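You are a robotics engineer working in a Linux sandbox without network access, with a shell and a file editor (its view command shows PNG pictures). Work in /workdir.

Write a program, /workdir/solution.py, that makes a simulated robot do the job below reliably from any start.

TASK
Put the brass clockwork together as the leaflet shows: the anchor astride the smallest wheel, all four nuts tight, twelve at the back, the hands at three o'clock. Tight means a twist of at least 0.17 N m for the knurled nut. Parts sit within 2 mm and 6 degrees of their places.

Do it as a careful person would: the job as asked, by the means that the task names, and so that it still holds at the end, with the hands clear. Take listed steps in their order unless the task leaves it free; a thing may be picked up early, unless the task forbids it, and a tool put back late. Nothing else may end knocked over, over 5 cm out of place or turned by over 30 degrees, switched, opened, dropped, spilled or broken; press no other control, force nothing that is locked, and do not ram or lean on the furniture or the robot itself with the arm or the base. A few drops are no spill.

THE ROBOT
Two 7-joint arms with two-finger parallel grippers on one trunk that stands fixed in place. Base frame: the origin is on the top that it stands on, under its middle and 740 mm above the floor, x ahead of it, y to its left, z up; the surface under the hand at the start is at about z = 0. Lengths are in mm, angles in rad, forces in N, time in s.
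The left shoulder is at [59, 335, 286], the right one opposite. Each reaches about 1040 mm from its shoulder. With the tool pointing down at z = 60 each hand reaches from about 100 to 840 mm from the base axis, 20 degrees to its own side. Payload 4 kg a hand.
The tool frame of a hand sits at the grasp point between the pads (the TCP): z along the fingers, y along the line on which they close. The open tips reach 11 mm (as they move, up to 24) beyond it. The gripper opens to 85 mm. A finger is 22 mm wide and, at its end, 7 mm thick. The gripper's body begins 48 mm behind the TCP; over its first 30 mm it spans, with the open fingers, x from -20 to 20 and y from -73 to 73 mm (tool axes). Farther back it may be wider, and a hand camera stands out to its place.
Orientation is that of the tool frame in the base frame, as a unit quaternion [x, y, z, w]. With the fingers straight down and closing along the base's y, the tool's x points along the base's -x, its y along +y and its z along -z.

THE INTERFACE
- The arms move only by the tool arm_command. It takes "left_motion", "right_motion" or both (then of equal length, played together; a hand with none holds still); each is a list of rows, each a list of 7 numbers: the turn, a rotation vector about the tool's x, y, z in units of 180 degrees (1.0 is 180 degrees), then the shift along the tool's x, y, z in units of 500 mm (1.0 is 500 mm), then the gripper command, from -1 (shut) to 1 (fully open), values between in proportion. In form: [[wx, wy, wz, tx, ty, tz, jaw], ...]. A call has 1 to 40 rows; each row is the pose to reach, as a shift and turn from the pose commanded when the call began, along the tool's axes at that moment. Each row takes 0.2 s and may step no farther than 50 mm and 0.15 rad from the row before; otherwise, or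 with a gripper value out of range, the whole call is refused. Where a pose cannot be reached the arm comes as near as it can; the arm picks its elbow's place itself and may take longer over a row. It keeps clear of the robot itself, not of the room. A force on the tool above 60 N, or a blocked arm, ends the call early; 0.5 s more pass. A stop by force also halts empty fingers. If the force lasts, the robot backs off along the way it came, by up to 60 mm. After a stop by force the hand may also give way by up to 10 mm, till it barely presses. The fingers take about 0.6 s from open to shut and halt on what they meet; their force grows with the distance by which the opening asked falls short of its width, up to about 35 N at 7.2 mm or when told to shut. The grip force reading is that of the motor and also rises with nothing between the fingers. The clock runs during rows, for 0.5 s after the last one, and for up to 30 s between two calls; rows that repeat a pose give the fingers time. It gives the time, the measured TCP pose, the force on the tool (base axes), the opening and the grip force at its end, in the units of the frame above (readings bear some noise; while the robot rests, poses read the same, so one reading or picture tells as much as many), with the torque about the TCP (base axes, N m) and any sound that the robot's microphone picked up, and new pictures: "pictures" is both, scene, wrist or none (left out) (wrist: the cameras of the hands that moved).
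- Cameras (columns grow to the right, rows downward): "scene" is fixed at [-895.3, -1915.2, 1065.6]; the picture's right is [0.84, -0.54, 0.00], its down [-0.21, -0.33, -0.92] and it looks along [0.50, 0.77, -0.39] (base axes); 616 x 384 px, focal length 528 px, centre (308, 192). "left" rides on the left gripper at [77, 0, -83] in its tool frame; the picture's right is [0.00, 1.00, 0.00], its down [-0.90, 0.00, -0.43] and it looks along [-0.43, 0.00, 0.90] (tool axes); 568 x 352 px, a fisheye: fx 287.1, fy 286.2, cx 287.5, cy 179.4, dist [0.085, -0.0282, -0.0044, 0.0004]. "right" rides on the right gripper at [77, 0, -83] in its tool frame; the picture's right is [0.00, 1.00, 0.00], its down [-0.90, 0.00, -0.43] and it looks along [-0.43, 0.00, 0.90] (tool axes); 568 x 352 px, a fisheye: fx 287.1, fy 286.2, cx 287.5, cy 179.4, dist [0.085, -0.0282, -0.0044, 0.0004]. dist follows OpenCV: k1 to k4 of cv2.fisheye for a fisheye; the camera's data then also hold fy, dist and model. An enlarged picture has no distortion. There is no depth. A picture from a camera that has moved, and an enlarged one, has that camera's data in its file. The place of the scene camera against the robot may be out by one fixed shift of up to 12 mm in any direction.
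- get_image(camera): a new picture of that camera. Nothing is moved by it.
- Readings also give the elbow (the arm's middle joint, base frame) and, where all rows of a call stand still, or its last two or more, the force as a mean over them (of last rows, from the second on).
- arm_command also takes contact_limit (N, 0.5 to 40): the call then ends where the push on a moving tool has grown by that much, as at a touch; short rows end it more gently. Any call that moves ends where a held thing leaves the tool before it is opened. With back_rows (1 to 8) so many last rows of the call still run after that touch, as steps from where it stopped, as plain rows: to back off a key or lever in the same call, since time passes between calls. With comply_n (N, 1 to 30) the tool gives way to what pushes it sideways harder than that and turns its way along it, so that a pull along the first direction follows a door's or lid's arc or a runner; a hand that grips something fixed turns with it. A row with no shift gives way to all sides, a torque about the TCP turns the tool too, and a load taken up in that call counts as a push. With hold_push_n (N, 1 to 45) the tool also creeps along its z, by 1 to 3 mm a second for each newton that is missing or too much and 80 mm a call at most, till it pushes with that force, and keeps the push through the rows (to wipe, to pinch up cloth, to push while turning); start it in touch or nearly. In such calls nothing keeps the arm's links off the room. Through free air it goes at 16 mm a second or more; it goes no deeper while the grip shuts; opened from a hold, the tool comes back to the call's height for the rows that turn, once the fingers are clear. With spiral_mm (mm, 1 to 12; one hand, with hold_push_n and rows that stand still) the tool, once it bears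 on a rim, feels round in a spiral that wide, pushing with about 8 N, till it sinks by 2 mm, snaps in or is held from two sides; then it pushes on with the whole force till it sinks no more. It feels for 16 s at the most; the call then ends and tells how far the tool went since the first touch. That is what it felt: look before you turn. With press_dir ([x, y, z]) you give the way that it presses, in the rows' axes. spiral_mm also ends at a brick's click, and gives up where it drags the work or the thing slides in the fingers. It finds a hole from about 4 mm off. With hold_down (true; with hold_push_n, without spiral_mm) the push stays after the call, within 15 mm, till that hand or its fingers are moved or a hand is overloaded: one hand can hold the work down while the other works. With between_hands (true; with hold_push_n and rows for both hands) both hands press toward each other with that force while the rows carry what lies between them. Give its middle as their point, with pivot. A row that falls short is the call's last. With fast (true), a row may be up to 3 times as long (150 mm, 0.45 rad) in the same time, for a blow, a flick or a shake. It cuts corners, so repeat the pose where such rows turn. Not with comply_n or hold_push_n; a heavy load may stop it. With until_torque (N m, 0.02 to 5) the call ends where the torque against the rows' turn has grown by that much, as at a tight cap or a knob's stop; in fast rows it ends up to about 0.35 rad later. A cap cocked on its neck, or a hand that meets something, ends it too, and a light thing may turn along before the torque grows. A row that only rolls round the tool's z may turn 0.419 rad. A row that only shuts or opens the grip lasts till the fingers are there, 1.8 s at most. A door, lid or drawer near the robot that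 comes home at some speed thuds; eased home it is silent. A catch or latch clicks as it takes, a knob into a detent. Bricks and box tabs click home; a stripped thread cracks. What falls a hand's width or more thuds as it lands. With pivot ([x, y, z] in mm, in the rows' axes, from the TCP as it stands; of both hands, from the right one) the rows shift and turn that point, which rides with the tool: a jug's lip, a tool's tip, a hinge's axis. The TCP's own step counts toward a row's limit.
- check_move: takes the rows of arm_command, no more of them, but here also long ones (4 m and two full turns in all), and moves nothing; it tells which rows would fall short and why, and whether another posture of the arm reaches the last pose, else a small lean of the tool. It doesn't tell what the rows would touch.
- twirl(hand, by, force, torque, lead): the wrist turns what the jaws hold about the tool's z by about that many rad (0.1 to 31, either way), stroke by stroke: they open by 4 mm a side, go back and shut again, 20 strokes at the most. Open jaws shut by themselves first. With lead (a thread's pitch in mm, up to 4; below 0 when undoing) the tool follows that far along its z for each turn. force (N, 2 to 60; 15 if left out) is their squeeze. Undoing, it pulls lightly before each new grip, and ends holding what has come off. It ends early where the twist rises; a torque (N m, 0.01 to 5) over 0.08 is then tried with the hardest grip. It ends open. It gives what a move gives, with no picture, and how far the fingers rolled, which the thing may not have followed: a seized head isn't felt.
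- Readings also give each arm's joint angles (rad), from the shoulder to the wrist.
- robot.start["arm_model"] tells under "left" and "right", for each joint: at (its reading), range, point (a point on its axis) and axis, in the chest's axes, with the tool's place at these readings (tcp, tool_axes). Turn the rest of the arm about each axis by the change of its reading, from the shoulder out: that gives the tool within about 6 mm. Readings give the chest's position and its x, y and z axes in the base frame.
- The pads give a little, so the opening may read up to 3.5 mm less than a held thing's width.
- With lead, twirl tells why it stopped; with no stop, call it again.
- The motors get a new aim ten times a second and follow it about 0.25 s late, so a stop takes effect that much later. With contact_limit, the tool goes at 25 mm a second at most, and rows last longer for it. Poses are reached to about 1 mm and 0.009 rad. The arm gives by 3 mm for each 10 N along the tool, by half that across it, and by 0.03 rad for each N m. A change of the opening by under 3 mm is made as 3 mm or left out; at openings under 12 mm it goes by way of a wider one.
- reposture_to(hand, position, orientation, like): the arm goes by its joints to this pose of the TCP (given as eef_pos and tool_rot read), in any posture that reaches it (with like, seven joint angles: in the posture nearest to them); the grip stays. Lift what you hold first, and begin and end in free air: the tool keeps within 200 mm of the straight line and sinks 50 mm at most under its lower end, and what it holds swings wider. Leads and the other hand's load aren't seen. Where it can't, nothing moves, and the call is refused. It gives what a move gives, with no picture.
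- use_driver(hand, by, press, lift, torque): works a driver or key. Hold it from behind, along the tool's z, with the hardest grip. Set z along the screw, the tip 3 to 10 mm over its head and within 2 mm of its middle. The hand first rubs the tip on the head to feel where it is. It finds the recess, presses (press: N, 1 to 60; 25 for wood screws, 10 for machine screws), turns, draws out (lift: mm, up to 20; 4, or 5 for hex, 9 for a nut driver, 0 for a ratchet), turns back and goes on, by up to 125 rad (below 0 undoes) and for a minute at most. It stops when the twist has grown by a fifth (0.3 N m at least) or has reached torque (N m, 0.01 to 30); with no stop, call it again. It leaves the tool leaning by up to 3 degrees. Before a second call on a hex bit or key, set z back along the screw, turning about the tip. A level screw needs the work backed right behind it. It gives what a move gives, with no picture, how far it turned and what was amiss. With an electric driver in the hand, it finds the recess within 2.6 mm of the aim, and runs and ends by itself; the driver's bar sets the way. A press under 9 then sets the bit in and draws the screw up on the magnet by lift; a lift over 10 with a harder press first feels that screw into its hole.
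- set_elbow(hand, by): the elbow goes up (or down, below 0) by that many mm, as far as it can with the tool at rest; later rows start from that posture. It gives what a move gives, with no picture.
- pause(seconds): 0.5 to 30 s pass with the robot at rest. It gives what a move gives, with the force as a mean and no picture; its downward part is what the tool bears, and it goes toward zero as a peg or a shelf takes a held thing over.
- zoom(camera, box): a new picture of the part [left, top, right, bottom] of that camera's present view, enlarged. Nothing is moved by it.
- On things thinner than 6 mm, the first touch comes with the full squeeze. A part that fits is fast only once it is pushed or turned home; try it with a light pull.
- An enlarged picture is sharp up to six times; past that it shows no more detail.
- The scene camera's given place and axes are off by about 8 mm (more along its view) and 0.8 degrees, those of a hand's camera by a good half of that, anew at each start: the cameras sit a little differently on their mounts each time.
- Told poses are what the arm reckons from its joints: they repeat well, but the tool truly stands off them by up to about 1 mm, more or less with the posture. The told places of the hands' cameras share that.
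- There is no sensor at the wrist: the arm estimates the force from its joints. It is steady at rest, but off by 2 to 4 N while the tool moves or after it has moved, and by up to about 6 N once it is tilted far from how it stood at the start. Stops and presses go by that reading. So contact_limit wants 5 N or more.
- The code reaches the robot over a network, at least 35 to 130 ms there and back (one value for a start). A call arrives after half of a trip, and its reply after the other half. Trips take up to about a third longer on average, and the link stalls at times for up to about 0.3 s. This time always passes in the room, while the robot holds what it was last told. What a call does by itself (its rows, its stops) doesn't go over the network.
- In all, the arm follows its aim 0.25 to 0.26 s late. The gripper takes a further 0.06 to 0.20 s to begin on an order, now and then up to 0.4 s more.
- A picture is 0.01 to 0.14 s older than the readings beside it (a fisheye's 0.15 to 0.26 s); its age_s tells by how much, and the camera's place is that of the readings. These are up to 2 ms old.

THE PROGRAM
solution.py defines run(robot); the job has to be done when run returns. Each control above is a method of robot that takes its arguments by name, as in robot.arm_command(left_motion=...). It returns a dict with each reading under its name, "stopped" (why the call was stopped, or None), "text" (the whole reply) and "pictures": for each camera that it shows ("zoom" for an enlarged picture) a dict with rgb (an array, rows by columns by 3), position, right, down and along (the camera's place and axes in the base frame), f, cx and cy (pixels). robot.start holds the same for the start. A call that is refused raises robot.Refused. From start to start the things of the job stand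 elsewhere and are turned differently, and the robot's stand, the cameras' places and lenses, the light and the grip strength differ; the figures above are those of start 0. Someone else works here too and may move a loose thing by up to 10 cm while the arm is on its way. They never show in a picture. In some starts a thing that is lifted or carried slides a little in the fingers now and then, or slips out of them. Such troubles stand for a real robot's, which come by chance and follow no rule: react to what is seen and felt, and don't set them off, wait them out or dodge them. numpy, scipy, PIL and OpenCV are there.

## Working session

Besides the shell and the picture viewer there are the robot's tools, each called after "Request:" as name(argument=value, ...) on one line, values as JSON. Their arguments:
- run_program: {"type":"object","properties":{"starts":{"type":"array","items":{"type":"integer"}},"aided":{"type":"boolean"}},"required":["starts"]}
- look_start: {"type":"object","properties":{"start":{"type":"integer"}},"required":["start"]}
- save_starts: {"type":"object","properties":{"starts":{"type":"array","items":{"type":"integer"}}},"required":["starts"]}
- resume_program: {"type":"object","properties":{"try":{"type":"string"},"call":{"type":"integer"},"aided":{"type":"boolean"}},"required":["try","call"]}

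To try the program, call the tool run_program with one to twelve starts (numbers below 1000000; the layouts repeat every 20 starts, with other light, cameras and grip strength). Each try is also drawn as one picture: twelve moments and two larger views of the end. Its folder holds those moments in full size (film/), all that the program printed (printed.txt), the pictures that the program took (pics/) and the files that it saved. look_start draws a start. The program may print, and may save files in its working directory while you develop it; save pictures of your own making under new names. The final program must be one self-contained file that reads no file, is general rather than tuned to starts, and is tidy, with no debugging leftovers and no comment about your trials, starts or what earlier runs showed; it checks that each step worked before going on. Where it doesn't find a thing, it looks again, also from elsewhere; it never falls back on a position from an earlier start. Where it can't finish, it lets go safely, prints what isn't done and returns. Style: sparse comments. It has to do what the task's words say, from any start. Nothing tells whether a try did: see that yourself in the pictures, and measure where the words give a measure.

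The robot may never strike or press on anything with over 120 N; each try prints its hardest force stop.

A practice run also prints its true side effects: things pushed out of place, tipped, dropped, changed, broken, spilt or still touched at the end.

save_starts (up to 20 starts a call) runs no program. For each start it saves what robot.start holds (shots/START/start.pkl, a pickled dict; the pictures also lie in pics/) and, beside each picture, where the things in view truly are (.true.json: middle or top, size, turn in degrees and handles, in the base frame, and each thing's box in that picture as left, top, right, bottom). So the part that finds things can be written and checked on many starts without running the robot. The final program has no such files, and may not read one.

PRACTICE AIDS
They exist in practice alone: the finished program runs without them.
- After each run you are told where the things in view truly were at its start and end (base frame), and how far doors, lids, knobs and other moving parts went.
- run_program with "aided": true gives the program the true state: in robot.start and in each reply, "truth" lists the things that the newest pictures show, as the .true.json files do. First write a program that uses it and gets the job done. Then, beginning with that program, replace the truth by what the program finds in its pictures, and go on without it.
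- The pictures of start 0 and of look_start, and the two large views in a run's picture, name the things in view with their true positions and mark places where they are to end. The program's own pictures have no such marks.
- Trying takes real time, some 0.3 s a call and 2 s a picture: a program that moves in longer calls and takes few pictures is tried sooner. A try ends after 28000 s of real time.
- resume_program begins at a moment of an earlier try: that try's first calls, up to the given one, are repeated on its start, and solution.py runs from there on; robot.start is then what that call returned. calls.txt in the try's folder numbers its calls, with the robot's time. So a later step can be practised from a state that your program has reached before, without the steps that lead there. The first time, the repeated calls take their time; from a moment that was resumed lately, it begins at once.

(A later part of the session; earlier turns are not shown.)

```bash
cd /workdir && cat src/f_arm.py src/g_bench.py
```

```text
# ---------------------------------------------------------------- an arm and its camera

FLIP = np.diag([1.0, -1.0, -1.0])
JOINT_AXES = np.array([(0, 0, 1)] + [(0, 1, 0), (0, 0, -1)] * 3)
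GRAIN = np.array([1, 1, 1, 300, 300, 300])
TABLE_GREEN = np.array([100, 138, 110]) / 255


class Setback(Exception):
    """A step did not work; the job goes back to looking."""


class Refusal(Setback):
    """The robot would not take an order; nothing has moved."""


def pointing_down(yaw, lean=(0, 0, 0)):
    return pose(turn=lean)[:3, :3] @ yawed(yaw)[:3, :3] @ FLIP


def told_camera(picture):
    u, _, vt = np.linalg.svd(np.c_[picture['right'], picture['down'], picture['along']])
    return pose(picture['position'], u @ vt)


def straight(A, B, shift=40.0, turn=0.13):
    step = gap(A, B)
    count = int(max(1, np.ceil(norm(step[:3]) / shift), np.ceil(norm(step[3:]) / turn)))
    return [nudged(A, step * (k + 1) / count) for k in range(count)]


def paced(poses, shift=42.0, turn=0.135):
    """Rows along a line of poses that start and end slowly."""
    steps = [gap(A, B) for A, B in zip(poses, poses[1:])]
    marks = np.cumsum([0] + [max(norm(s[:3]) / shift, norm(s[3:]) / turn, 1e-6) for s in steps])
    speeds = [0.4, 0.4]
    while sum(speeds) < marks[-1]:
        speeds.insert(len(speeds) // 2, 0.75 if len(speeds) < 4 else 1.0)
    rows = []
    for mark in np.cumsum(speeds) / sum(speeds) * marks[-1]:
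        k = min(np.searchsorted(marks, mark), len(steps)) - 1
        rows.append(nudged(poses[k], steps[k] * (mark - marks[k]) / (marks[k + 1] - marks[k])))
    return rows


class Arm:
    def __init__(self, robot, readings, side):
        self.robot, self.readings, self.side = robot, readings, side
        self.sign = 1 if side == 'left' else -1
        self.mirror = np.array([-self.sign, 1] * 3 + [-self.sign])
        self.base = np.r_[robot.start['arm_model'][side]['point'][0][:2], 0]
        self.shoulder = self.base + SHOULDER_HEIGHT * UP
        self.lens = robot.start['pictures'][side]
        self.camera_in_tool = inv(self.tool) @ told_camera(self.lens)
        self.mount, self.gains = np.eye(4), np.ones(3)
        self.width, self.load, self.load_in_tool = 85.0, None, None

    def reading(self, name):
        return self.readings[f'{self.side}_{name}']

    @property
    def tool(self):
        return pose(self.reading('eef_pos'), Rotation.from_quat(self.reading('tool_rot')).as_matrix())

    @property
    def opening(self):
        return self.reading('grip_width')

    @property
    def empty(self):
        return self.opening < 0.4 * self.load.kind.hold[0]

    # Shape and reach

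    def joints(self, T):
        """Elbow and wrist for a tool pose, with the elbow up."""
        wrist = T[:3, 3] - HAND * T[:3, 2]
        span = norm(wrist - self.shoulder)
        line = (wrist - self.shoulder) / span
        along = min(UPPER_ARM, (span ** 2 + UPPER_ARM ** 2 - FOREARM ** 2) / (2 * span))
        return self.shoulder + along * line + np.sqrt(UPPER_ARM ** 2 - along ** 2) * unit(UP - line[2] * line), wrist

    def strain(self, T):
        """How awkward a tool pose is; infinite where the arm cannot take it."""
        elbow, wrist = self.joints(T)
        span, forearm = norm(wrist - self.shoulder), unit(wrist - elbow)
        hinge = np.cross(forearm, T[:3, 2])
        roll = np.arctan2(-hinge @ T[:3, 0], -hinge @ T[:3, 1])
        bent_down = hinge @ unit(np.cross(UP, wrist - self.shoulder))
        if not (252 < span < 722 and bent_down > 0.03 and forearm @ T[:3, 2] > -0.37 and abs(roll) < 2.6):
            return np.inf
        across = ramp(-self.sign * T[1, 3], 0, 330)
        return (roll / 2) ** 4 + 0.2 * abs(roll) + ramp(span, 660, 722) + ramp(bent_down, 0.3, 0.03) + across

    def hand(self, T=None):
        T = self.tool if T is None else T
        bodies = [(gripper(round(self.opening)), T)]
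        return bodies + [(self.load.kind.shape, T @ self.load_in_tool)] if self.load else bodies

    def limbs(self, T=None):
        elbow, wrist = self.joints(self.tool if T is None else T)
        if T is None:
            elbow = np.array(self.reading('elbow'), float)
        return [link(self.shoulder, elbow), link(elbow, wrist)]

    @property
    def column(self):
        return link(self.base, self.shoulder)

    def polar(self, T):
        """Azimuth, radius, height, roll and lean of a tool pose about this arm's base."""
        out = T[:3, 3] - self.base
        azimuth, lean = heading(out), swing(-UP, T[:3, 2])
        roll = wrap(heading(pose(turn=-lean)[:3, :3] @ T[:3, 0]) - azimuth)
        return np.r_[azimuth, norm(out[:2]), out[2], roll, carry(yawed(-azimuth), lean)[:2]]

    def from_polar(self, c):
        return yawed(c[0], self.base) @ pose((c[1], 0, c[2]), pointing_down(c[3], (c[4], c[5], 0)))

    def posture(self, T):
        """The joint angles for a tool pose, with the elbow up."""
        elbow, wrist = self.joints(T)
        azimuth = heading(wrist - self.shoulder)
        upper, fore = (np.arctan2(v @ flat(azimuth), v[2]) for v in (elbow - self.shoulder, wrist - elbow))
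        R = (yawed(azimuth) @ pose(turn=(0, fore, 0)))[:3, :3].T @ (T @ yawed(PI))[:3, :3]
        a, b, c = heading(R[:, 2]), tilt_of(R), heading(R[2] * (-1, 1, 0))
        return self.mirror * (azimuth, upper, 0, fore - upper, -a, b, -c)

    def tool_at(self, angles):
        T = pose(self.shoulder)
        for angle, axis, length in zip(angles * self.mirror, JOINT_AXES, (0, UPPER_ARM, 0, FOREARM, 0, HAND, 0)):
            T = T @ pose(turn=angle * axis) @ pose(length * UP)
        return T @ yawed(PI)

    def legs(self, stops):
        """Lines of poses through the stops, each with whether the joints sweep it or the tool goes straight."""
        drift = self.reading('joint angles') - self.posture(self.tool)
        for A, B in zip([self.tool, *stops], stops):
            a, b = self.posture(A) + drift, self.posture(B)
            turn = self.posture(B) - self.posture(A)
            if np.abs(turn[::2]).max() < 0.05 or np.abs(b - a)[::2].max() < 0.45:
                yield False, straight(A, B, 25)
                continue
            drift, off = 0, gap(self.tool_at(a), A)
            pieces = int(abs(b[0] - a[0]) / 1.2) + 1
            count = int(np.abs((b - a) * (24, 24, 8, 16, 8, 12, 6)).max() / pieces) + 1
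            for shares in np.linspace(0, 1, pieces * count + 1)[1:].reshape(pieces, count):
                yield True, [nudged(self.tool_at(a + (b - a) * s), off * (1 - s)) for s in shares]

    def routes(self, goal):
        """Ways from here to the goal, the low and direct ones first."""
        yield list(self.legs([goal]))
        for rise, detour in itertools.product((0, 35, 75, 130, 200, 280), range(4)):
            level = max(self.tool[2, 3], goal[2, 3]) + rise
            up, over = (shifted(T, (level - T[2, 3]) * UP) for T in (self.tool, goal))
            a, b = self.polar(up), self.polar(over)
            bends = [[], [np.r_[b[0], a[1:]]], [np.r_[a[0], b[1:]]], [np.r_[c[0], 280, c[2:]] for c in (a, b)]][detour]
            stops = [up, *map(self.from_polar, bends), over, goal]
            yield list(self.legs([B for A, B in zip([self.tool, *stops], stops) if norm(gap(A, B) * GRAIN) > 2]))

    # Moving

    def call(self, name, **arguments):
        try:
            reply = getattr(self.robot, name)(**arguments)
        except self.robot.Refused as refusal:
            raise Refusal(f'{name} was refused: {refusal}')
        self.readings.update(reply)
        if self.load:
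            self.load.T = self.tool @ self.load_in_tool
            if self.empty:
                raise Setback(f'the {self.load.kind.name} left the fingers')
        return reply

    def rows(self, poses):
        back, jaw = inv(self.tool), float(np.clip(self.width / 42.5 - 1, -1, 1))
        return [[*map(float, np.r_[rotvec(back @ T) / PI, (back @ T)[:3, 3] / 500]), jaw] for T in poses]

    def send(self, poses, **options):
        """Runs through the poses; gives the reason if something stopped the arm."""
        while poses:
            count = 40 if options else 20
            batch, poses = poses[:count], poses[count:]
            reply = self.call('arm_command', **{self.side + '_motion': self.rows(batch)}, pictures='none', **options)
            if reply['stopped']:
                return reply['stopped']
            miss = gap(self.tool, batch[-1])
            if 'hold_push_n' not in options and (norm(miss[:3]) > 6 or norm(miss[3:]) > 0.04):
                return 'the arm fell short'
        return None

    def follow(self, line):
        rows = paced(line)
        stop = self.send(rows + [rows[-1]] * 2)
        if stop:
            raise Setback(stop)

    def sweep(self, line):
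        """Goes by the joints to the line's end, which also keeps the elbow up."""
        T = line[-1]
        try:
            stop = self.call('reposture_to', hand=self.side, position=T[:3, 3].tolist(), like=self.posture(T).tolist(),
                             orientation=Rotation.from_matrix(T[:3, :3]).as_quat().tolist())['stopped']
        except Refusal:
            return self.follow([self.tool, *line])
        if stop:
            raise Setback(stop)

    def move(self, goal):
        self.follow([self.tool, goal])

    def settle(self, goal, within):
        """Takes out what is left between the measured pose and the goal."""
        for _ in range(3):
            miss = gap(self.tool, goal)
            if norm(miss[:3]) < within and norm(miss[3:]) < 0.012:
                break
            self.move(goal)

    def set_fingers(self, width):
        self.width = width
        self.call('arm_command', **{self.side + '_motion': self.rows([self.tool] * 4)}, pictures='none')

    # Looking

    def zoom(self, box):
        picture = self.robot.zoom(camera=self.side, box=[float(x) for x in box])['pictures']['zoom']
        return View(picture, told_camera(picture) @ self.mount, self.gains, self.hand()[:1])

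    def look(self, point, radius):
        """An enlarged view of what lies within the radius of a point."""
        p = carry(inv(self.tool @ self.camera_in_tool @ self.mount), point)
        lens, size = self.lens, np.array(self.lens['rgb'].shape[1::-1])
        uv = cv2.fisheye.distortPoints((p[:2] / p[2]).reshape(1, 1, 2), np.diag([lens['f'], lens['fy'], 1.0]),
                                       np.array(lens['dist'], float)).ravel() + (lens['cx'], lens['cy'])
        uv = np.clip(uv, 12, size - 12)
        half = np.minimum(max(47, lens['f'] * np.arctan(radius / norm(p))), np.minimum(uv, size - uv))
        return self.zoom([*(uv - half), *(uv + half)])

    def look_wide(self):
        return self.zoom([0, 0, *self.lens['rgb'].shape[1::-1]])

    def balance_colours(self, view):
        green = view.paints[..., TABLE] > 0.9
        self.gains = self.gains * TABLE_GREEN / np.median(view.rgb[green & view.downward], axis=0)

    def gaze(self, point, R, distance, slant=0.2, aside=0.0):
        """The tool pose from which the camera sees a point at this distance, slant rad off the tool's axis."""
        sight = unit(np.array([-np.tan(slant), np.tan(aside), 1]))
        return pose(point - R @ (CAMERA_AT + distance * sight), R)


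# ---------------------------------------------------------------- knowing the bench and getting about on it

class Bench:
    """Both arms and what they have seen so far."""

    def __init__(self, robot):
        readings = dict(robot.start)
        self.arms = [Arm(robot, readings, side) for side in ('left', 'right')]
        self.things, self.outline, self.wall = [], None, []
        self.random, self.shake = np.random.default_rng(0), 0.0

    def other(self, arm):
        return self.arms[arm is self.arms[0]]

    def all_of(self, kind):
        return [thing for thing in self.things if thing.kind is kind]

    def one(self, kind):
        return next(iter(self.all_of(kind)), None)

    def missing(self, kinds=(BLOCK, TRAY, REST, *PARTS)):
        return [kind for kind in kinds for _ in range(kind.count - len(self.all_of(kind)))]

    def bodies(self, *without):
        return [thing.body for thing in self.things if thing not in without]

    def fixed(self):
        return [(POLE, np.eye(4))] + [arm.column for arm in self.arms] + self.wall

    def backdrop(self, arm, *without):
        """All that may show in this arm's pictures."""
        other = self.other(arm)
        return self.bodies(*without) + self.fixed() + other.limbs() + other.hand()[:1] + arm.limbs()

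    def on_table(self, point):
        """Distance from the table's edge, below zero beyond it."""
        return cv2.pointPolygonTest(self.outline, (float(point[0]), float(point[1])), True)

    def ground(self, point):
        """Height of what a thing lying here would rest on."""
        for kind, level in ((TRAY, 8), (BLOCK, DECK), (REST, 6)):
            for thing in self.all_of(kind):
                if (np.abs(carry(inv(thing.T), point)[:2]) < kind.shape.high[:2]).all():
                    if kind is not REST or self.one(PLATE) is None:
                        return level
        return 0

    # Moving

    def room(self, arm, T):
        """Clearance of the hand at a pose, less a reserve towards the tall things."""
        hand = arm.hand(T)
        return min(clearance(hand, self.bodies(arm.load)), clearance(hand, self.fixed(), 40) - 10)

    def passable(self, arm, line):
        floor = min(70, lowest(arm.hand(line[0])), lowest(arm.hand(line[-1]))) - 3
        needed = min(10, self.room(arm, line[0]) - 1, self.room(arm, line[-1]) - 1)
        return (all(lowest(arm.hand(T)) > floor and self.room(arm, T) > needed for T in line[1:])
                and self.elbow_room(arm, line) > 12)

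    def travel(self, arm, goal, yielding=True):
        """Takes the hand to a pose through free air; the other arm makes way if it has to."""
        for legs in arm.routes(goal):
            line = [arm.tool] + [T for _, leg in legs for T in leg]
            reached = [np.isfinite(arm.strain(T)) for T in line]
            if not all(reached[np.argmax(reached):]):
                continue
            if yielding and self.elbow_room(arm, line) < 60 and self.park(self.other(arm), line):
                yielding = False
            if self.passable(arm, line):
                for by_joints, leg in legs:
                    arm.sweep(leg) if by_joints else arm.move(leg[-1])
                return
        raise Setback(f'no free way for the {arm.side} arm')

    def elbow_room(self, arm, line, T=None):
        """Clearance of an arm along a line of poses from the other one, as it stands or at T."""
        other = self.other(arm)
        rival = other.limbs(T) + other.hand(T)
        return min(clearance(arm.hand(P) + arm.limbs(P), rival, 120) for P in line[::-2])

    def park(self, arm, line=()):
        """Lifts the arm away to its own side, clear of a line of the other hand's poses."""
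        other, offers = self.other(arm), []
        line = [other.tool, *line]
        for azimuth, radius in ((0.7, 340), (0.1, 300), (1.4, 340), (-0.5, 300), (2.1, 340), (2.7, 300)):
            T = arm.from_polar([arm.sign * azimuth, radius, 300, 0, 0, 0])
            if self.room(arm, T) > 20 and clearance(arm.limbs(T), self.wall) > 10:
                offers.append((self.elbow_room(other, line, T) - 3 * len(offers), T))
                if offers[-1][0] > 100:
                    break
        room, T = max(offers, key=lambda offer: offer[0], default=(0, None))
        if room > self.elbow_room(other, line):
            self.travel(arm, T, False)
            return True
        return False

    def viewpoints(self, arm, point, distance, slant=0.2):
        """Free poses from which the camera sees a point, the handiest first."""
        azimuth, now, offers = heading(point - arm.base), arm.polar(arm.tool), []
        for roll, out, side in itertools.product(np.arange(-2.4, 2.5, 0.4), (0, -0.25, 0.25, -0.5, -0.75), (0, -0.25, 0.25)):
            T = arm.gaze(point, pointing_down(azimuth + roll, carry(yawed(azimuth), (side, out, 0))), distance, slant)
            cost = arm.strain(T) + 3 * np.hypot(out, side) + 0.2 * abs(roll - now[3])
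            offers.append((cost + self.shake * self.random.random(), T))
        offers.sort(key=lambda offer: offer[0])
        return (T for cost, T in offers if np.isfinite(cost) and self.room(arm, T) > 15)

    def visit(self, point, distance, arms=None):
        """Brings a camera over the point and gives its arm."""
        for arm in arms or sorted(self.arms, key=lambda arm: abs(norm((point - arm.base)[:2]) - 420)):
            for T in itertools.islice(self.viewpoints(arm, point, distance), 3):
                try:
                    self.travel(arm, T)
                    return arm
                except Setback as setback:
                    print(f'viewpoint given up: {setback}')
        raise Setback('no viewpoint is free')

    # Looking

    def discover(self, arm, view, kinds=(BLOCK, TRAY, REST, *PARTS)):
        """Forgets the loose parts that are gone from this view and adds the missing things that it shows."""
        for thing in list(self.things):
            if thing.kind in PARTS and not thing.seated and thing is not arm.load:
                if view.presence(*thing.body, self.backdrop(arm, thing)) < 0.2:
                    self.things.remove(thing)
        if not self.missing(kinds):
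            return
        search = Search(view, self.backdrop(arm), self.ground, self.on_table)
        for group in ((BLOCK,), (TRAY, PLATE, DIAL), (REST,), PARTS):
            self.things += search.find(self.missing([kind for kind in group if kind in kinds]))

    def widen_outline(self, view):
        """Grows the table's outline by the largest green patch of a view."""
        green = ((view.paints[..., TABLE] > 0.8) & view.downward).astype(np.uint8)
        green = cv2.morphologyEx(cv2.morphologyEx(green, cv2.MORPH_OPEN, np.ones((3, 3))), cv2.MORPH_CLOSE, np.ones((5, 5)))
        patches = cv2.findContours(green, cv2.RETR_EXTERNAL, cv2.CHAIN_APPROX_NONE)[0]
        points = [view.onto(patch[:, 0].astype(float), 0)[:, :2] for patch in patches if cv2.contourArea(patch) > 2500]
        if self.outline is not None:
            points.append(self.outline[:, 0])
        if points:
            self.outline = cv2.convexHull(np.vstack(points).astype(np.float32))

    def get_bearings(self):
        """Finds the table, the leaflet and the block from high up."""
        for arm in self.arms:
            arm.balance_colours(arm.look_wide())
        for step in range(8):
            views = [(arm, arm.look_wide()) for arm in self.arms]
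            for arm, view in views:
                self.widen_outline(view)
            foot = None if self.wall else find_leaflet([view for _, view in views], self.on_table)
            if foot is not None:
                self.wall = [(LEAFLET, foot @ LEAFLET_LEAN), (WALL, foot)]
            for arm, view in views:
                self.discover(arm, view, [BLOCK])
            if self.wall and self.one(BLOCK):
                return
            for arm in self.arms:
                azimuth = arm.sign * (-0.35, -0.1)[step % 2]
                self.travel(arm, arm.from_polar([azimuth, 300 + 40 * step, 380, arm.sign * (step % 4 - 1.5), 0, 0]))
        if not self.one(BLOCK):
            raise Setback('the block is nowhere in sight')

    def calibrate(self, arm):
        """Finds how the camera sits on the hand from views of the block on several sides."""
        block = self.one(BLOCK)
        offers, taken, sightings = list(self.viewpoints(arm, block.middle, 290))[:90], [], []
        for _ in range(6):
            taken.append(max(offers, key=lambda T: min((norm(gap(T, P)[3:] * (2, 2, 1)) for P in taken), default=0)))
        taken.sort(key=lambda T: -arm.polar(T)[3] * arm.polar(arm.tool)[3])
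        for T, distance in zip(taken, itertools.cycle((310, 215))):
            nearer = arm.gaze(block.middle, T[:3, :3], distance)
            try:
                self.travel(arm, nearer if np.isfinite(arm.strain(nearer)) and self.room(arm, nearer) > 15 else T)
            except Setback:
                continue
            view = arm.look(block.middle, 135)
            found = self.fit_block([view], arm, [6, 6, 6, 0.02, 0.02, 0.03], (20, 14, 8, 5, 3, 2, 2))
            if found.share > 0.55:
                sightings.append((view.camera, found))
        if len(sightings) < 3:
            raise Setback(f'the {arm.side} camera did not see the block well enough')
        level = yawed(heading(sightings[0][1].T[:3, 0]), block.T[:3, 3] * (1, 1, 0))
        noise = np.diag(np.square([0.3, 0.3, 0.3, 0.0015, 0.0015, 0.0015]))

        def misfit(x):
            mount, errors = pose(x[:3], x[3:6]), [x / (4, 4, 4, 0.015, 0.015, 0.015, 30, 30, 0.4, 0.001, 0.001, 0.1)]
            for camera, found in sightings:
                weight = np.linalg.cholesky(inv(inv(found.info + 1e-6 * np.eye(6)) + noise)).T
                errors.append(weight @ gap(nudged(level, x[6:]), camera @ mount @ inv(camera) @ found.T))
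            return np.concatenate(errors)

        x = least_squares(misfit, np.zeros(12), loss='soft_l1', f_scale=2, x_scale=[1, 1, 1, 0.003, 0.003, 0.003] * 2).x
        arm.mount, block.T = arm.mount @ pose(x[:3], x[3:6]), nudged(level, x[6:])
        print(arm.side, gap(np.eye(4), arm.mount) * [1, 1, 1, 1e3, 1e3, 1e3], np.abs(misfit(x)).max())  # dev

    def fit_block(self, views, arm, spread, reaches):
        """Fits the block; while it is bare, also which way round it stands."""
        block = self.one(BLOCK)
        others = self.backdrop(arm, block)
        found = fit(views, BLOCK.shape, block.T, spread, others, reaches)
        pins = Shape(sum(map(pin, PINS), []))
        turns = [found.T @ yawed(k * PI / 2) for k in range(4)]
        shares = [fit(views, pins, T, [1, 1, 1, 1e-3, 1e-3, 1e-3], others, (4, 2)).share for T in turns]
        if np.argmax(shares):
            found = fit(views, BLOCK.shape, turns[np.argmax(shares)], spread, others, reaches[2:])
        if found.share > 0.55:
            block.T = found.T
        return found

    def survey(self, kinds, shift=0.0):
        """Looks over the table patch by patch until nothing of these kinds is missing."""
        spots = [np.array([x + shift, y + shift, 0]) for x in (130, 430, 760) for y in (-560, -200, 160, 480)]
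        spots = [spot for spot in spots if self.on_table(spot) > -60]
        spots.sort(key=lambda spot: (norm(spot - self.one(BLOCK).middle) > 420, spot[1] < 0, spot[0]))
        for spot in spots:
            if not self.missing(kinds):
                return
            try:
                arm = self.visit(spot, 430)
            except Setback:
                continue
            view = arm.look(spot, 265)
            self.widen_outline(view)
            self.discover(arm, view)
```

```bash
cd /workdir && cat src/h_job.py
```

```text
# ---------------------------------------------------------------- the job

ROUND = np.arange(24) * PI / 12
SQUARE = np.arange(4) * PI / 2
PITCH, TIGHT = 1.0, 0.36
AIM_ERROR, NO_TWIRL = np.zeros(3), False  # dev


class Step:
    """A part and its seat on its host.

    turns: the yaws at which it may sit.
    guide: what it slides onto; entry: how far above the seat the fit begins.
    """

    def __init__(self, kind, host, seat, turns, guide, entry):
        self.kind, self.host, self.seat, self.turns = kind, host, np.array(seat, float), turns
        self.guide, self.entry = Shape(guide), entry
        self.clear = self.guide.high[2] - seat[2]
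        self.part = None


def leaflet_steps():
    post = [prism for prism in PLATE.shape.prisms if prism[8] > 3]
    astride = heading(np.subtract(PINS[3], PINS[4]))
    top = DECK + 51
    return [*(Step(kind, BLOCK, (*at, DECK), ROUND, pin(at), PIN_TOP - DECK) for kind, at in zip(WHEELS, PINS)),
            Step(ANCHOR, BLOCK, (*PINS[4], DECK), [astride], pin(PINS[4]), PIN_TOP - DECK),
            *(Step(PILLAR, BLOCK, (*at, DECK), ROUND, stud(at), STUD_TOP - DECK) for at in STUDS),
            Step(PLATE, BLOCK, (0, 0, top), SQUARE, sum(map(stud, STUDS), []), STUD_TOP - top),
            *(Step(NUT, BLOCK, (*at, top + 2.5), ROUND, stud(at), STUD_TOP - top - 2.5) for at in STUDS),
            Step(DIAL, PLATE, (0, 0, 2.5), [0], post, 12.9),
            Step(HOUR, PLATE, (0, 0, 15.4), [-PI / 2], post, 10.9),
            Step(MINUTE, PLATE, (0, 0, 26.3), [0], post, 10.4)]


def grips(kind, leans):
    """Tool poses in a part's frame, leaning about the line on which the fingers close."""
    width, low, _ = kind.hold
    for lean, roll in itertools.product(leans, np.arange(kind.faces) * 2 * PI / kind.faces):
        R = yawed(roll)[:3, :3] @ pose(turn=(0, lean, 0))[:3, :3] @ FLIP
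        side = -1 if lean < 0 else 1
        corner = side * max(-7, 11 - 14 * abs(lean)) * flat(roll) + (low - min(1.5, 4 * abs(lean))) * UP
        yield lean, pose(corner - R @ (11 * side, 0, fingertip(width)), R)


class Job(Bench):
    def __init__(self, robot):
        super().__init__(robot)
        self.steps = leaflet_steps()

    def seats(self, step):
        return [self.one(step.host).T @ yawed(turn, step.seat) for turn in step.turns]

    # Planning

    def effort(self, arm, T, kind, without=(), rise=(0, 18, 45)):
        """How awkward it is to stand at T round a part of this kind, coming from above; infinite if it cannot be."""
        cost = max(arm.strain(shifted(T, z * UP)) for z in (0, rise[-1]))
        if not np.isfinite(cost):
            return np.inf
        shape = gripper(round(kind.hold[0] + 12))
        hands = [(shape, shifted(T, z * UP)) for z in rise]
        near = clearance(hands, self.bodies(*without), 10)
        tall = clearance(hands, self.fixed(), 35)
        if near < 1.5 or tall < 10 or lowest(hands[:1]) < 0.8:
            return np.inf
        return cost + 2 * ramp(near, 10, 1.5) + 2 * ramp(tall, 35, 10)

    def cheapest(self, offers, price, count=1):
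        """The cheapest of (bound, ...) offers by a price that is never below the bound."""
        offers = sorted(((offer[0], offer[0] + self.shake * self.random.random(), offer[1:])
                         for offer in offers if np.isfinite(offer[0])), key=lambda offer: offer[1])
        best, choice = np.inf, None
        for bound, shaken, offer in offers:
            if shaken >= best:
                break
            cost = price(*offer) + shaken - bound
            if cost < best:
                best, choice = cost, offer
        return best, choice

    def best_stand(self, arm, thing, grip, goals, hurry=0.0):
        """The cost and the goal of the handiest way to put a gripped thing down."""
        def turning(goal):
            return hurry * norm(gap(arm.tool, goal @ grip)[3:])

        cost, choice = self.cheapest(((arm.strain(goal @ grip) + turning(goal), goal) for goal in goals),
                                     lambda goal: self.effort(arm, goal @ grip, thing.kind, [thing]) + turning(goal))
        return cost, choice and choice[0]

    def taking(self, arm, thing, grip):
        T = thing.T @ grip
        if clearance([(gripper(round(thing.kind.hold[0] + 12)), T)], [thing.body], 1) < 0.3:
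            return np.inf
        return self.effort(arm, T, thing.kind, [thing])

    def plan_direct(self, thing, step, arms):
        """An arm and an upright grip that take a part all the way to its seat."""
        seats, memo = self.seats(step), {}

        def price(arm, grip):
            key = (arm, None if len(seats) > 1 else grip.tobytes())
            if key not in memo:
                memo[key] = self.best_stand(arm, thing, grip, seats)[0]
            return memo[key] + self.taking(arm, thing, grip) if np.isfinite(memo[key]) else np.inf

        return self.cheapest(((arm.strain(thing.T @ grip), arm, grip) for arm in arms
                              for _, grip in grips(thing.kind, [0])), price)

    def free_spots(self, thing, step):
        """Bare places on the table within easy reach of an arm that can do the step, the nearest first."""
        grip = next(grips(thing.kind, [0]))[1]
        around = [self.one(step.host).T @ yawed(turn, step.seat) for turn in ROUND]
        able = [arm for arm in self.arms if np.isfinite(self.best_stand(arm, thing, grip, around)[0])]
        radius = norm(thing.kind.shape.skin[:, :2], axis=1).max()
        spots = np.dstack([*np.mgrid[100:800:25, -700:700:25], np.full((28, 56), 5)]).reshape(-1, 3).astype(float)
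        room = np.min([shape.distance(carry(inv(T), spots + z * UP)) for z in (0, 30)
                       for shape, T in self.bodies(thing) + self.fixed()], axis=0) - radius
        reach = np.array([norm((spots - arm.base)[:, :2], axis=1) for arm in able]).reshape(-1, len(spots))
        good = (room > 25) & ((reach > 290) & (reach < 660)).any(0)
        cost = norm(spots - thing.middle, axis=1) + 0.5 * norm(spots - around[0][:3, 3], axis=1) - 4 * np.minimum(room, 70)
        return [spot * (1, 1, 0) for spot in spots[good][np.argsort(cost[good])] if self.on_table(spot) > radius + 60]

    def plan_relay(self, thing, step, arms):
        """An arm and a grip that stand a part upright on a handier spot."""
        spots = self.free_spots(thing, step)

        def price(arm, lean, grip):
            cost = self.taking(arm, thing, grip) + 2 * abs(lean)
            return cost + self.best_spot(arm, thing, grip, spots)[0] if np.isfinite(cost) else cost

        leans = np.r_[0, np.outer(np.arange(0.15, 1.1, 0.15), (1, -1)).ravel()]
        cost, choice = self.cheapest(((arm.strain(thing.T @ grip) + 2 * abs(lean), arm, lean, grip) for arm in arms
                                      for lean, grip in grips(thing.kind, leans)), price)
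        return cost, choice and choice[::2]

    def best_spot(self, arm, thing, grip, spots):
        def handy(spot):
            return any(arm.strain(yawed(turn, spot) @ grip) < 0.9 for turn in ROUND[::2])

        for spot in itertools.islice(filter(handy, spots[:150]), 3):
            cost, goal = self.best_stand(arm, thing, grip, [yawed(turn, spot) for turn in ROUND])
            if goal is not None:
                return cost, goal
        return np.inf, None

    def plan(self, thing, step, arms):
        """The arm, its grip, and whether that is the last one."""
        cost, choice = self.plan_direct(thing, step, arms)
        if choice:
            return *choice, True
        cost, choice = self.plan_relay(thing, step, arms)
        if choice:
            return *choice, False
        raise Setback(f'no grip on the {thing.kind.name}')

    # Looking at parts

    def refine(self, arm, thing, views, T, spread, reach):
        """A fit of the part from the pose T, searching its edges within reach mm."""
        pixels = reach * views[-1].f / norm(views[-1].eye - thing.middle)
        return fit(views, thing.kind.shape, T, spread, self.backdrop(arm, thing),
                   np.r_[np.geomspace(max(3, pixels), 2.5, 5 if pixels > 6 else 3), 2.5])

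    def examine(self, arm, thing, views, reach=3.0):
        """Refines the pose of a resting part; tells whether it is there."""
        found = self.refine(arm, thing, views, thing.T, (4, 4, 4, 0.08, 0.08, 0.1), reach)
        if tilt_of(found.T) < 0.15:
            level = self.refine(arm, thing, views, upright(found.T), (4, 4, 2, 1e-4, 1e-4, 0.1), 1)
            found = level if level.share > found.share - 0.05 else found
        print(f'{thing.kind.name}: share {found.share:.2f} tilt {tilt_of(found.T):.3f} moved', gap(thing.T, found.T) * (1, 1, 1, 1e3, 1e3, 1e3))  # dev
        if found.share < 0.45:
            return False
        thing.T = found.T
        if thing.kind is DIAL:
            self.find_twelve(thing, views, self.backdrop(arm, thing))
        return True

    def find_twelve(self, dial, views, others):
        """Turns the dial's frame so that its y points to the red mark."""
        patch = np.dstack([*np.mgrid[-3:4, 49:58], np.full((7, 9), 3)]).reshape(-1, 3)
        red = np.zeros(4)
        for view, k in itertools.product(views, range(4)):
            uv = view.project(carry(dial.T @ yawed(SQUARE[k]), patch))
            red[k] += (view.sample(view.paints[..., RED], uv[None]) * view.shows(uv)).mean()
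        if red.max() > max(0.12, 3 * np.sort(red)[2]):
            dial.T, dial.oriented = dial.T @ yawed(SQUARE[red.argmax()]), True

    def look_at(self, arm, thing):
        return arm.look(thing.middle, 1.15 * thing.kind.shape.radius + 8)

    def stand_off(self, arm, T, offsets):
        """Goes to the first free one of these offsets from T, given along the tool's axes."""
        for offset in offsets:
            P = T @ pose(offset)
            if np.isfinite(arm.strain(P)) and self.room(arm, P) > 5 and lowest(arm.hand(P)) > 20:
                return self.travel(arm, P)
        raise Setback('no room to look')

    def locate(self, kind):
        """A loose part of this kind, looked for until it is found."""
        for shift in (0, 140, -90, 70):
            loose = [thing for thing in self.all_of(kind) if not thing.seated]
            if loose:
                return min(loose, key=lambda thing: norm(thing.middle - self.one(BLOCK).middle) + 300 * self.shake * self.random.random())
            self.survey([kind], shift)
        raise Setback(f'the {kind.name} is nowhere in sight')

    def search_near(self, point, kinds):
        """Looks for missing things round a point, from two sides if need be."""
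        for distance in (260, 340):
            if self.missing(kinds):
                arm = self.visit(point + self.random.normal(0, 15, 3) * (1, 1, 0), distance)
                self.discover(arm, arm.look(point, 0.6 * distance))

    def lose(self, thing, why):
        self.things.remove(thing)
        self.search_near(thing.middle * (1, 1, 0), [thing.kind])
        raise Setback(f'the {thing.kind.name} {why}')

    # Handling

    def fetch(self, step):
        """Ends with a part for this step held upright and gives the arm."""
        for _ in range(4):
            thing = self.locate(step.kind)
            arm, grip, last = self.plan(thing, step, self.arms)
            arm.set_fingers(step.kind.hold[0] + 12)
            self.stand_off(arm, thing.T @ grip, [(x, y, -z) for z in (90, 140) for x, y in
                                                 ((-55, 35), (-55, -35), (0, 55), (0, -55), (0, 0))])
            self.discover(arm, arm.look(thing.middle, 130))
            if thing not in self.things:
                self.search_near(thing.middle * (1, 1, 0), [thing.kind])
                raise Setback(f'the {thing.kind.name} has been moved')
            views = [self.look_at(arm, thing)]
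            if not self.examine(arm, thing, views, reach=5):
                self.lose(thing, 'is not where it was')
            for _ in range(2):
                arm, grip, last = self.plan(thing, step, [arm])
                self.stand_off(arm, thing.T @ grip, [(0, 0, -z) for z in (32, 45, 60, 80)])
                views.append(self.look_at(arm, thing))
                if not self.examine(arm, thing, views) or views[-1].presence(*thing.body, self.backdrop(arm, thing)) < 0.3:
                    self.lose(thing, 'is not where it was')
                arm, grip, last = self.plan_nearby(arm, thing, step, grip, last)
                if grip is not None:
                    break
            else:
                raise Setback(f'the {thing.kind.name} gives no steady grip')
            self.take(arm, thing, grip)
            if last:
                return arm
            self.set_aside(arm, step)
        raise Setback(f'the {step.kind.name} does not come to hand')

    def plan_nearby(self, arm, thing, step, grip, last):
        """Keeps a planned grip if it is still good after a closer look."""
        T = thing.T @ grip
        good = norm(gap(arm.tool, T)[3:]) < 0.2 and np.isfinite(self.taking(arm, thing, grip))
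        if good and last:
            good = thing.oriented and np.isfinite(self.best_stand(arm, thing, grip, self.seats(step))[0])
        return arm, grip if good else None, last

    def take(self, arm, thing, grip):
        T, width = thing.T @ grip, thing.kind.hold[0]
        before = T @ pose((0, 0, -max(20, thing.kind.hold[2] - thing.kind.hold[1] + 5)))
        arm.move(before)
        if arm.send(straight(before, T, 4) + [T] * 2, contact_limit=8) and norm(gap(arm.tool, T)[:3]) > 2.5:
            arm.move(before)
            self.lose(thing, 'is not where the fingers went')
        arm.settle(T, 0.9)
        arm.set_fingers(0)
        print('gripped', arm.opening, arm.reading('finger_force'), arm.reading('wrist_force'), gap(arm.tool, T))  # dev
        if not width - 4.5 < arm.opening < width + 2:
            arm.set_fingers(width + 12)
            arm.move(before)
            self.lose(thing, 'was missed')
        arm.load, arm.load_in_tool = thing, pose((gap(arm.tool, T)[:3] @ T[:3, :3]) * (1, 0, 1)) @ inv(grip)
        arm.follow([arm.tool, shifted(arm.tool, max(30, 65 - lowest(arm.hand())) * UP)])

    def gauge(self, arm):
        """Measures how the part sits in the fingers, also after it has slid or swung there."""
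        thing = arm.load
        views, start = [self.look_at(arm, thing)], thing.T
        best = self.refine(arm, thing, views, start, (1, 1, 0.3, 5e-4, 5e-4, 0.03), 1.5)
        plain = best.share
        for slide, pitch in itertools.product((0, 3, 7), (0, 0.1, -0.1, 0.25, -0.25)):
            about = pose((0, 0, fingertip(arm.opening) - 6))
            T = arm.tool @ about @ pose((0, 0, slide), (0, pitch, 0)) @ inv(about) @ arm.load_in_tool
            found = self.refine(arm, thing, views, T, (2, 2, 2, 0.05, 0.05, 0.05), 3)
            if found.share > max(best.share, plain + 0.05):
                best = found
            if best.share > 0.62:
                break
        print(f'{thing.kind.name} in hand: share {plain:.2f} {best.share:.2f} moved', gap(arm.load_in_tool, inv(arm.tool) @ best.T) * (1, 1, 1, 1e3, 1e3, 1e3))  # dev
        if best.share < 0.35:
            raise Setback(f'the {thing.kind.name} does not sit in the fingers as it should')
        thing.T, arm.load_in_tool = best.T, inv(arm.tool) @ best.T

    def lower(self, arm, goal, marks):
        """Goes down onto a goal by the heights above it; gives the height at which it touched or ended."""
        stop = arm.send([shifted(goal, z * UP) for z in marks], contact_limit=6)
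        print('lowered', bool(stop), gap(goal, arm.tool), arm.reading('wrist_force'))  # dev
        return arm.tool[2, 3] - goal[2, 3]

    def feel(self, arm, goal):
        """Feels round for the hole from where the part bears; gives the height that is left."""
        arm.send([arm.tool] * 3, hold_push_n=8, spiral_mm=3, press_dir=(-arm.tool[2, :3]).tolist())
        print('felt', gap(goal, arm.tool), arm.reading('wrist_force'), [l for l in arm.readings['text'].split('\n') if not l.startswith(('left', 'right', 'chest', 'time'))])  # dev
        return arm.tool[2, 3] - goal[2, 3]

    def let_go(self, arm, thing):
        arm.load = None
        arm.set_fingers(thing.kind.hold[0] + 9)
        rise = thing.kind.hold[2] - thing.kind.hold[1] + 22
        away = -arm.tool[:3, 2] if thing.kind.shape.high[2] > 40 else UP
        arm.follow([arm.tool, shifted(arm.tool, 15 * away), shifted(arm.tool, 15 * away + (rise - 15) * UP)])

    def set_aside(self, arm, step, blind=False):
        """Stands the held part upright on a free spot."""
        thing = arm.load
        goal = self.best_spot(arm, thing, inv(arm.load_in_tool), self.free_spots(thing, step))[1]
        if goal is None:
            raise Setback(f'no spot for the {thing.kind.name}')
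        self.travel(arm, shifted(goal @ inv(arm.load_in_tool), 55 * UP))
        if not blind:
            self.gauge(arm)
        T = goal @ inv(arm.load_in_tool)
        arm.move(shifted(T, (25 if blind else 8) * UP))
        self.lower(arm, T, np.r_[np.arange(24 if blind else 7, 4, -2), np.arange(4, -4, -0.8)])
        self.let_go(arm, thing)

    def shift_work(self, shift):
        """Notes that the block, with all that is seated on it, stands elsewhere than thought."""
        for thing in self.things:
            if thing.seated or thing.kind is BLOCK:
                thing.T = shift @ thing.T

    def track_block(self):
        """Finds the block anew after it has been moved."""
        block = self.one(BLOCK)
        work = [block] + [thing for thing in self.things if thing.seated]
        for distance in (380, 430, 330):
            spot = block.middle + self.random.normal(0, 20, 3) * (1, 1, 0)
            arm = self.visit(spot, distance, sorted(self.arms, key=lambda arm: arm.load is not None))
            search = Search(arm.look(spot, 245), self.backdrop(arm, *work), lambda point: 0, self.on_table)
            for found in search.find([BLOCK]):
                return self.shift_work(squared(found.T, block.T) @ inv(block.T))
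        raise Setback('the block is not in sight')

    def sight_seat(self, arm, step):
        """Measures the host and then the guide itself; gives the shift of the guide on the host."""
        host = self.one(step.host)
        others = self.backdrop(arm, host)
        top = carry(host.T, step.seat + step.clear * UP)
        view = arm.look(top, 150 if step.kind is PLATE else 60)
        found = fit([view], *host.body, (3, 3, 0.1, 1e-4, 1e-4, 0.02), others, (14, 8, 5, 3, 2, 2))
        print(f'{host.kind.name}: share {found.share:.2f} moved', gap(host.T, found.T) * (1, 1, 1, 1e3, 1e3, 1e3))  # dev
        if found.share < 0.45:
            self.track_block()
            raise Setback('the block was not where it had been')
        self.shift_work(found.T @ inv(host.T))
        if step.kind is PLATE:
            return np.eye(4)
        found = fit([arm.look(top - 10 * UP, 25)], step.guide, host.T, (0.4, 0.4, 0.2, 1e-4, 1e-4, 0.002),
                    self.backdrop(arm), (5, 3, 2))
        print(f'guide: share {found.share:.2f} moved', gap(host.T, found.T) * (1, 1, 1, 1e3, 1e3, 1e3))  # dev
        return found.T @ inv(host.T) if found.share > 0.5 else np.eye(4)

    def insert(self, arm, step):
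        """Brings the held part down onto its seat, or a nut onto its thread."""
        thing = arm.load
        seat = self.best_stand(arm, thing, inv(arm.load_in_tool), self.seats(step), 0.15)[1]
        if seat is None:
            self.set_aside(arm, step)
            raise Setback(f'the {thing.kind.name} needs another grip')
        on_host = inv(self.one(step.host).T) @ seat
        back = 0 if thing.kind is PLATE else norm(thing.kind.shape.skin[:, :2], axis=1).max() + 12
        rise = max(step.clear, STUD_TOP + 4 - seat[2, 3]) + 10
        self.stand_off(arm, seat @ inv(arm.load_in_tool),
                       [(-back, 0, -rise), (0, back, -rise), (0, -back, -rise), (0, 0, -rise - 30)])
        self.gauge(arm)
        seat = self.sight_seat(arm, step) @ self.one(step.host).T @ on_host
        T = seat @ yawed(0.03 * self.shake * self.random.normal() * (thing.kind is ANCHOR)) @ inv(arm.load_in_tool)
        T = shifted(T, AIM_ERROR)  # dev
        arm.follow([arm.tool, shifted(T, rise * UP), shifted(T, (step.clear + 3) * UP)])
        arm.settle(shifted(T, (step.clear + 3) * UP), 0.5)
        marks = np.r_[np.arange(step.clear + 2, step.entry + 2, -4), np.arange(step.entry + 2, step.entry - 4, -1),
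                      np.arange(step.entry - 4, 3, -4), np.arange(3, -3, -0.8)]
        home = 8.0 if thing.kind is NUT else 2.2
        height = self.lower(arm, T, marks)
        if height > home:
            height = self.feel(arm, T)
        if not -3.5 < height < home:
            arm.move(shifted(arm.tool, (rise - height) * UP))
            raise Setback(f'the {thing.kind.name} does not go home')

    def confirm(self, arm, thing, step):
        """Looks whether a part that was let go sits on its seat."""
        seat = min(self.seats(step), key=lambda seat: norm(gap(seat, thing.T)[3:]))
        if not self.examine(arm, thing, [self.look_at(arm, thing)]):
            self.lose(thing, 'did not stay on its seat')
        miss = gap(seat, thing.T)
        print('confirm', miss)  # dev
        if norm(miss[:2]) > 3 or abs(miss[2]) > 2.6 or tilt_of(thing.T) > 0.08 or (len(step.turns) < 5 and abs(miss[5]) > 0.08):
            raise Setback(f'the {thing.kind.name} sits amiss')
        thing.T = pose(np.r_[thing.T[:2, 3], seat[2, 3]], upright(thing.T)[:3, :3])
        if thing.kind is PLATE:
            thing.T = squared(thing.T, self.one(BLOCK).T)
        thing.seated, step.part = True, thing

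    def tighten(self, arm, step, nut):
        """Runs a nut that sits on its thread down and twists it tight."""
        seat, arm.load, rolled = self.seats(step)[0], None, 0.0
        left = np.clip(nut.T[2, 3] - seat[2, 3], 0, 7)
        start = arm.tool
        while rolled < 2 * PI * (left / PITCH + 2):
            reply = arm.call('twirl', hand=arm.side, by=16, force=15, torque=TIGHT, lead=PITCH)
            print('twirl', reply['fingers rolled'], reply['stopped'], gap(start, arm.tool), arm.reading('joint angles'))  # dev
            rolled += max(1, reply['fingers rolled'])
            sunk = min(left, rolled / 2 / PI * PITCH)
            if reply['stopped'] and sunk > left - 1.5:
                break
            arm.width = arm.opening
            arm.move(pose(start[:3, 3] - sunk * UP, arm.tool[:3, :3]))
        nut.T = seat

    def assemble(self, step):
        arm = next((arm for arm in self.arms if arm.load), None) or self.fetch(step)
        thing = arm.load
        self.insert(arm, step)
        if step.kind is NUT and not NO_TWIRL:
            self.tighten(arm, step, thing)
        self.let_go(arm, thing)
        if step.kind is NUT and NO_TWIRL:  # dev
            thing.seated, step.part = True, thing  # dev
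            return  # dev
        self.confirm(arm, thing, step)

    # Keeping on

    def recover(self, step, attempt):
        """Gets back to a state from which the step can be begun again."""
        for arm in self.arms:
            thing = arm.load
            if thing and arm.empty:
                arm.load = None
                self.things.remove(thing)
                arm.move(shifted(arm.tool, max(5, 130 - lowest(arm.hand())) * UP))
                self.search_near(thing.middle * (1, 1, 0), [thing.kind])
            elif thing and attempt % 3 == 2:
                self.set_aside(arm, step, blind=True)

    def persist(self, action, step=None):
        """Tries an action until it works, with more variety from try to try."""
        for attempt in range(10):
            self.shake = min(attempt, 4) / 2
            try:
                if attempt:
                    self.recover(step, attempt)
                return action(step) if step else action()
            except Setback as setback:
                print(f'Setback: {setback}')
        raise Setback('too many setbacks')

    def prepare(self):
        if self.one(BLOCK):
            self.track_block()
        else:
            self.get_bearings()
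        for arm in self.arms:
            self.calibrate(arm)
        self.survey(PARTS)
```

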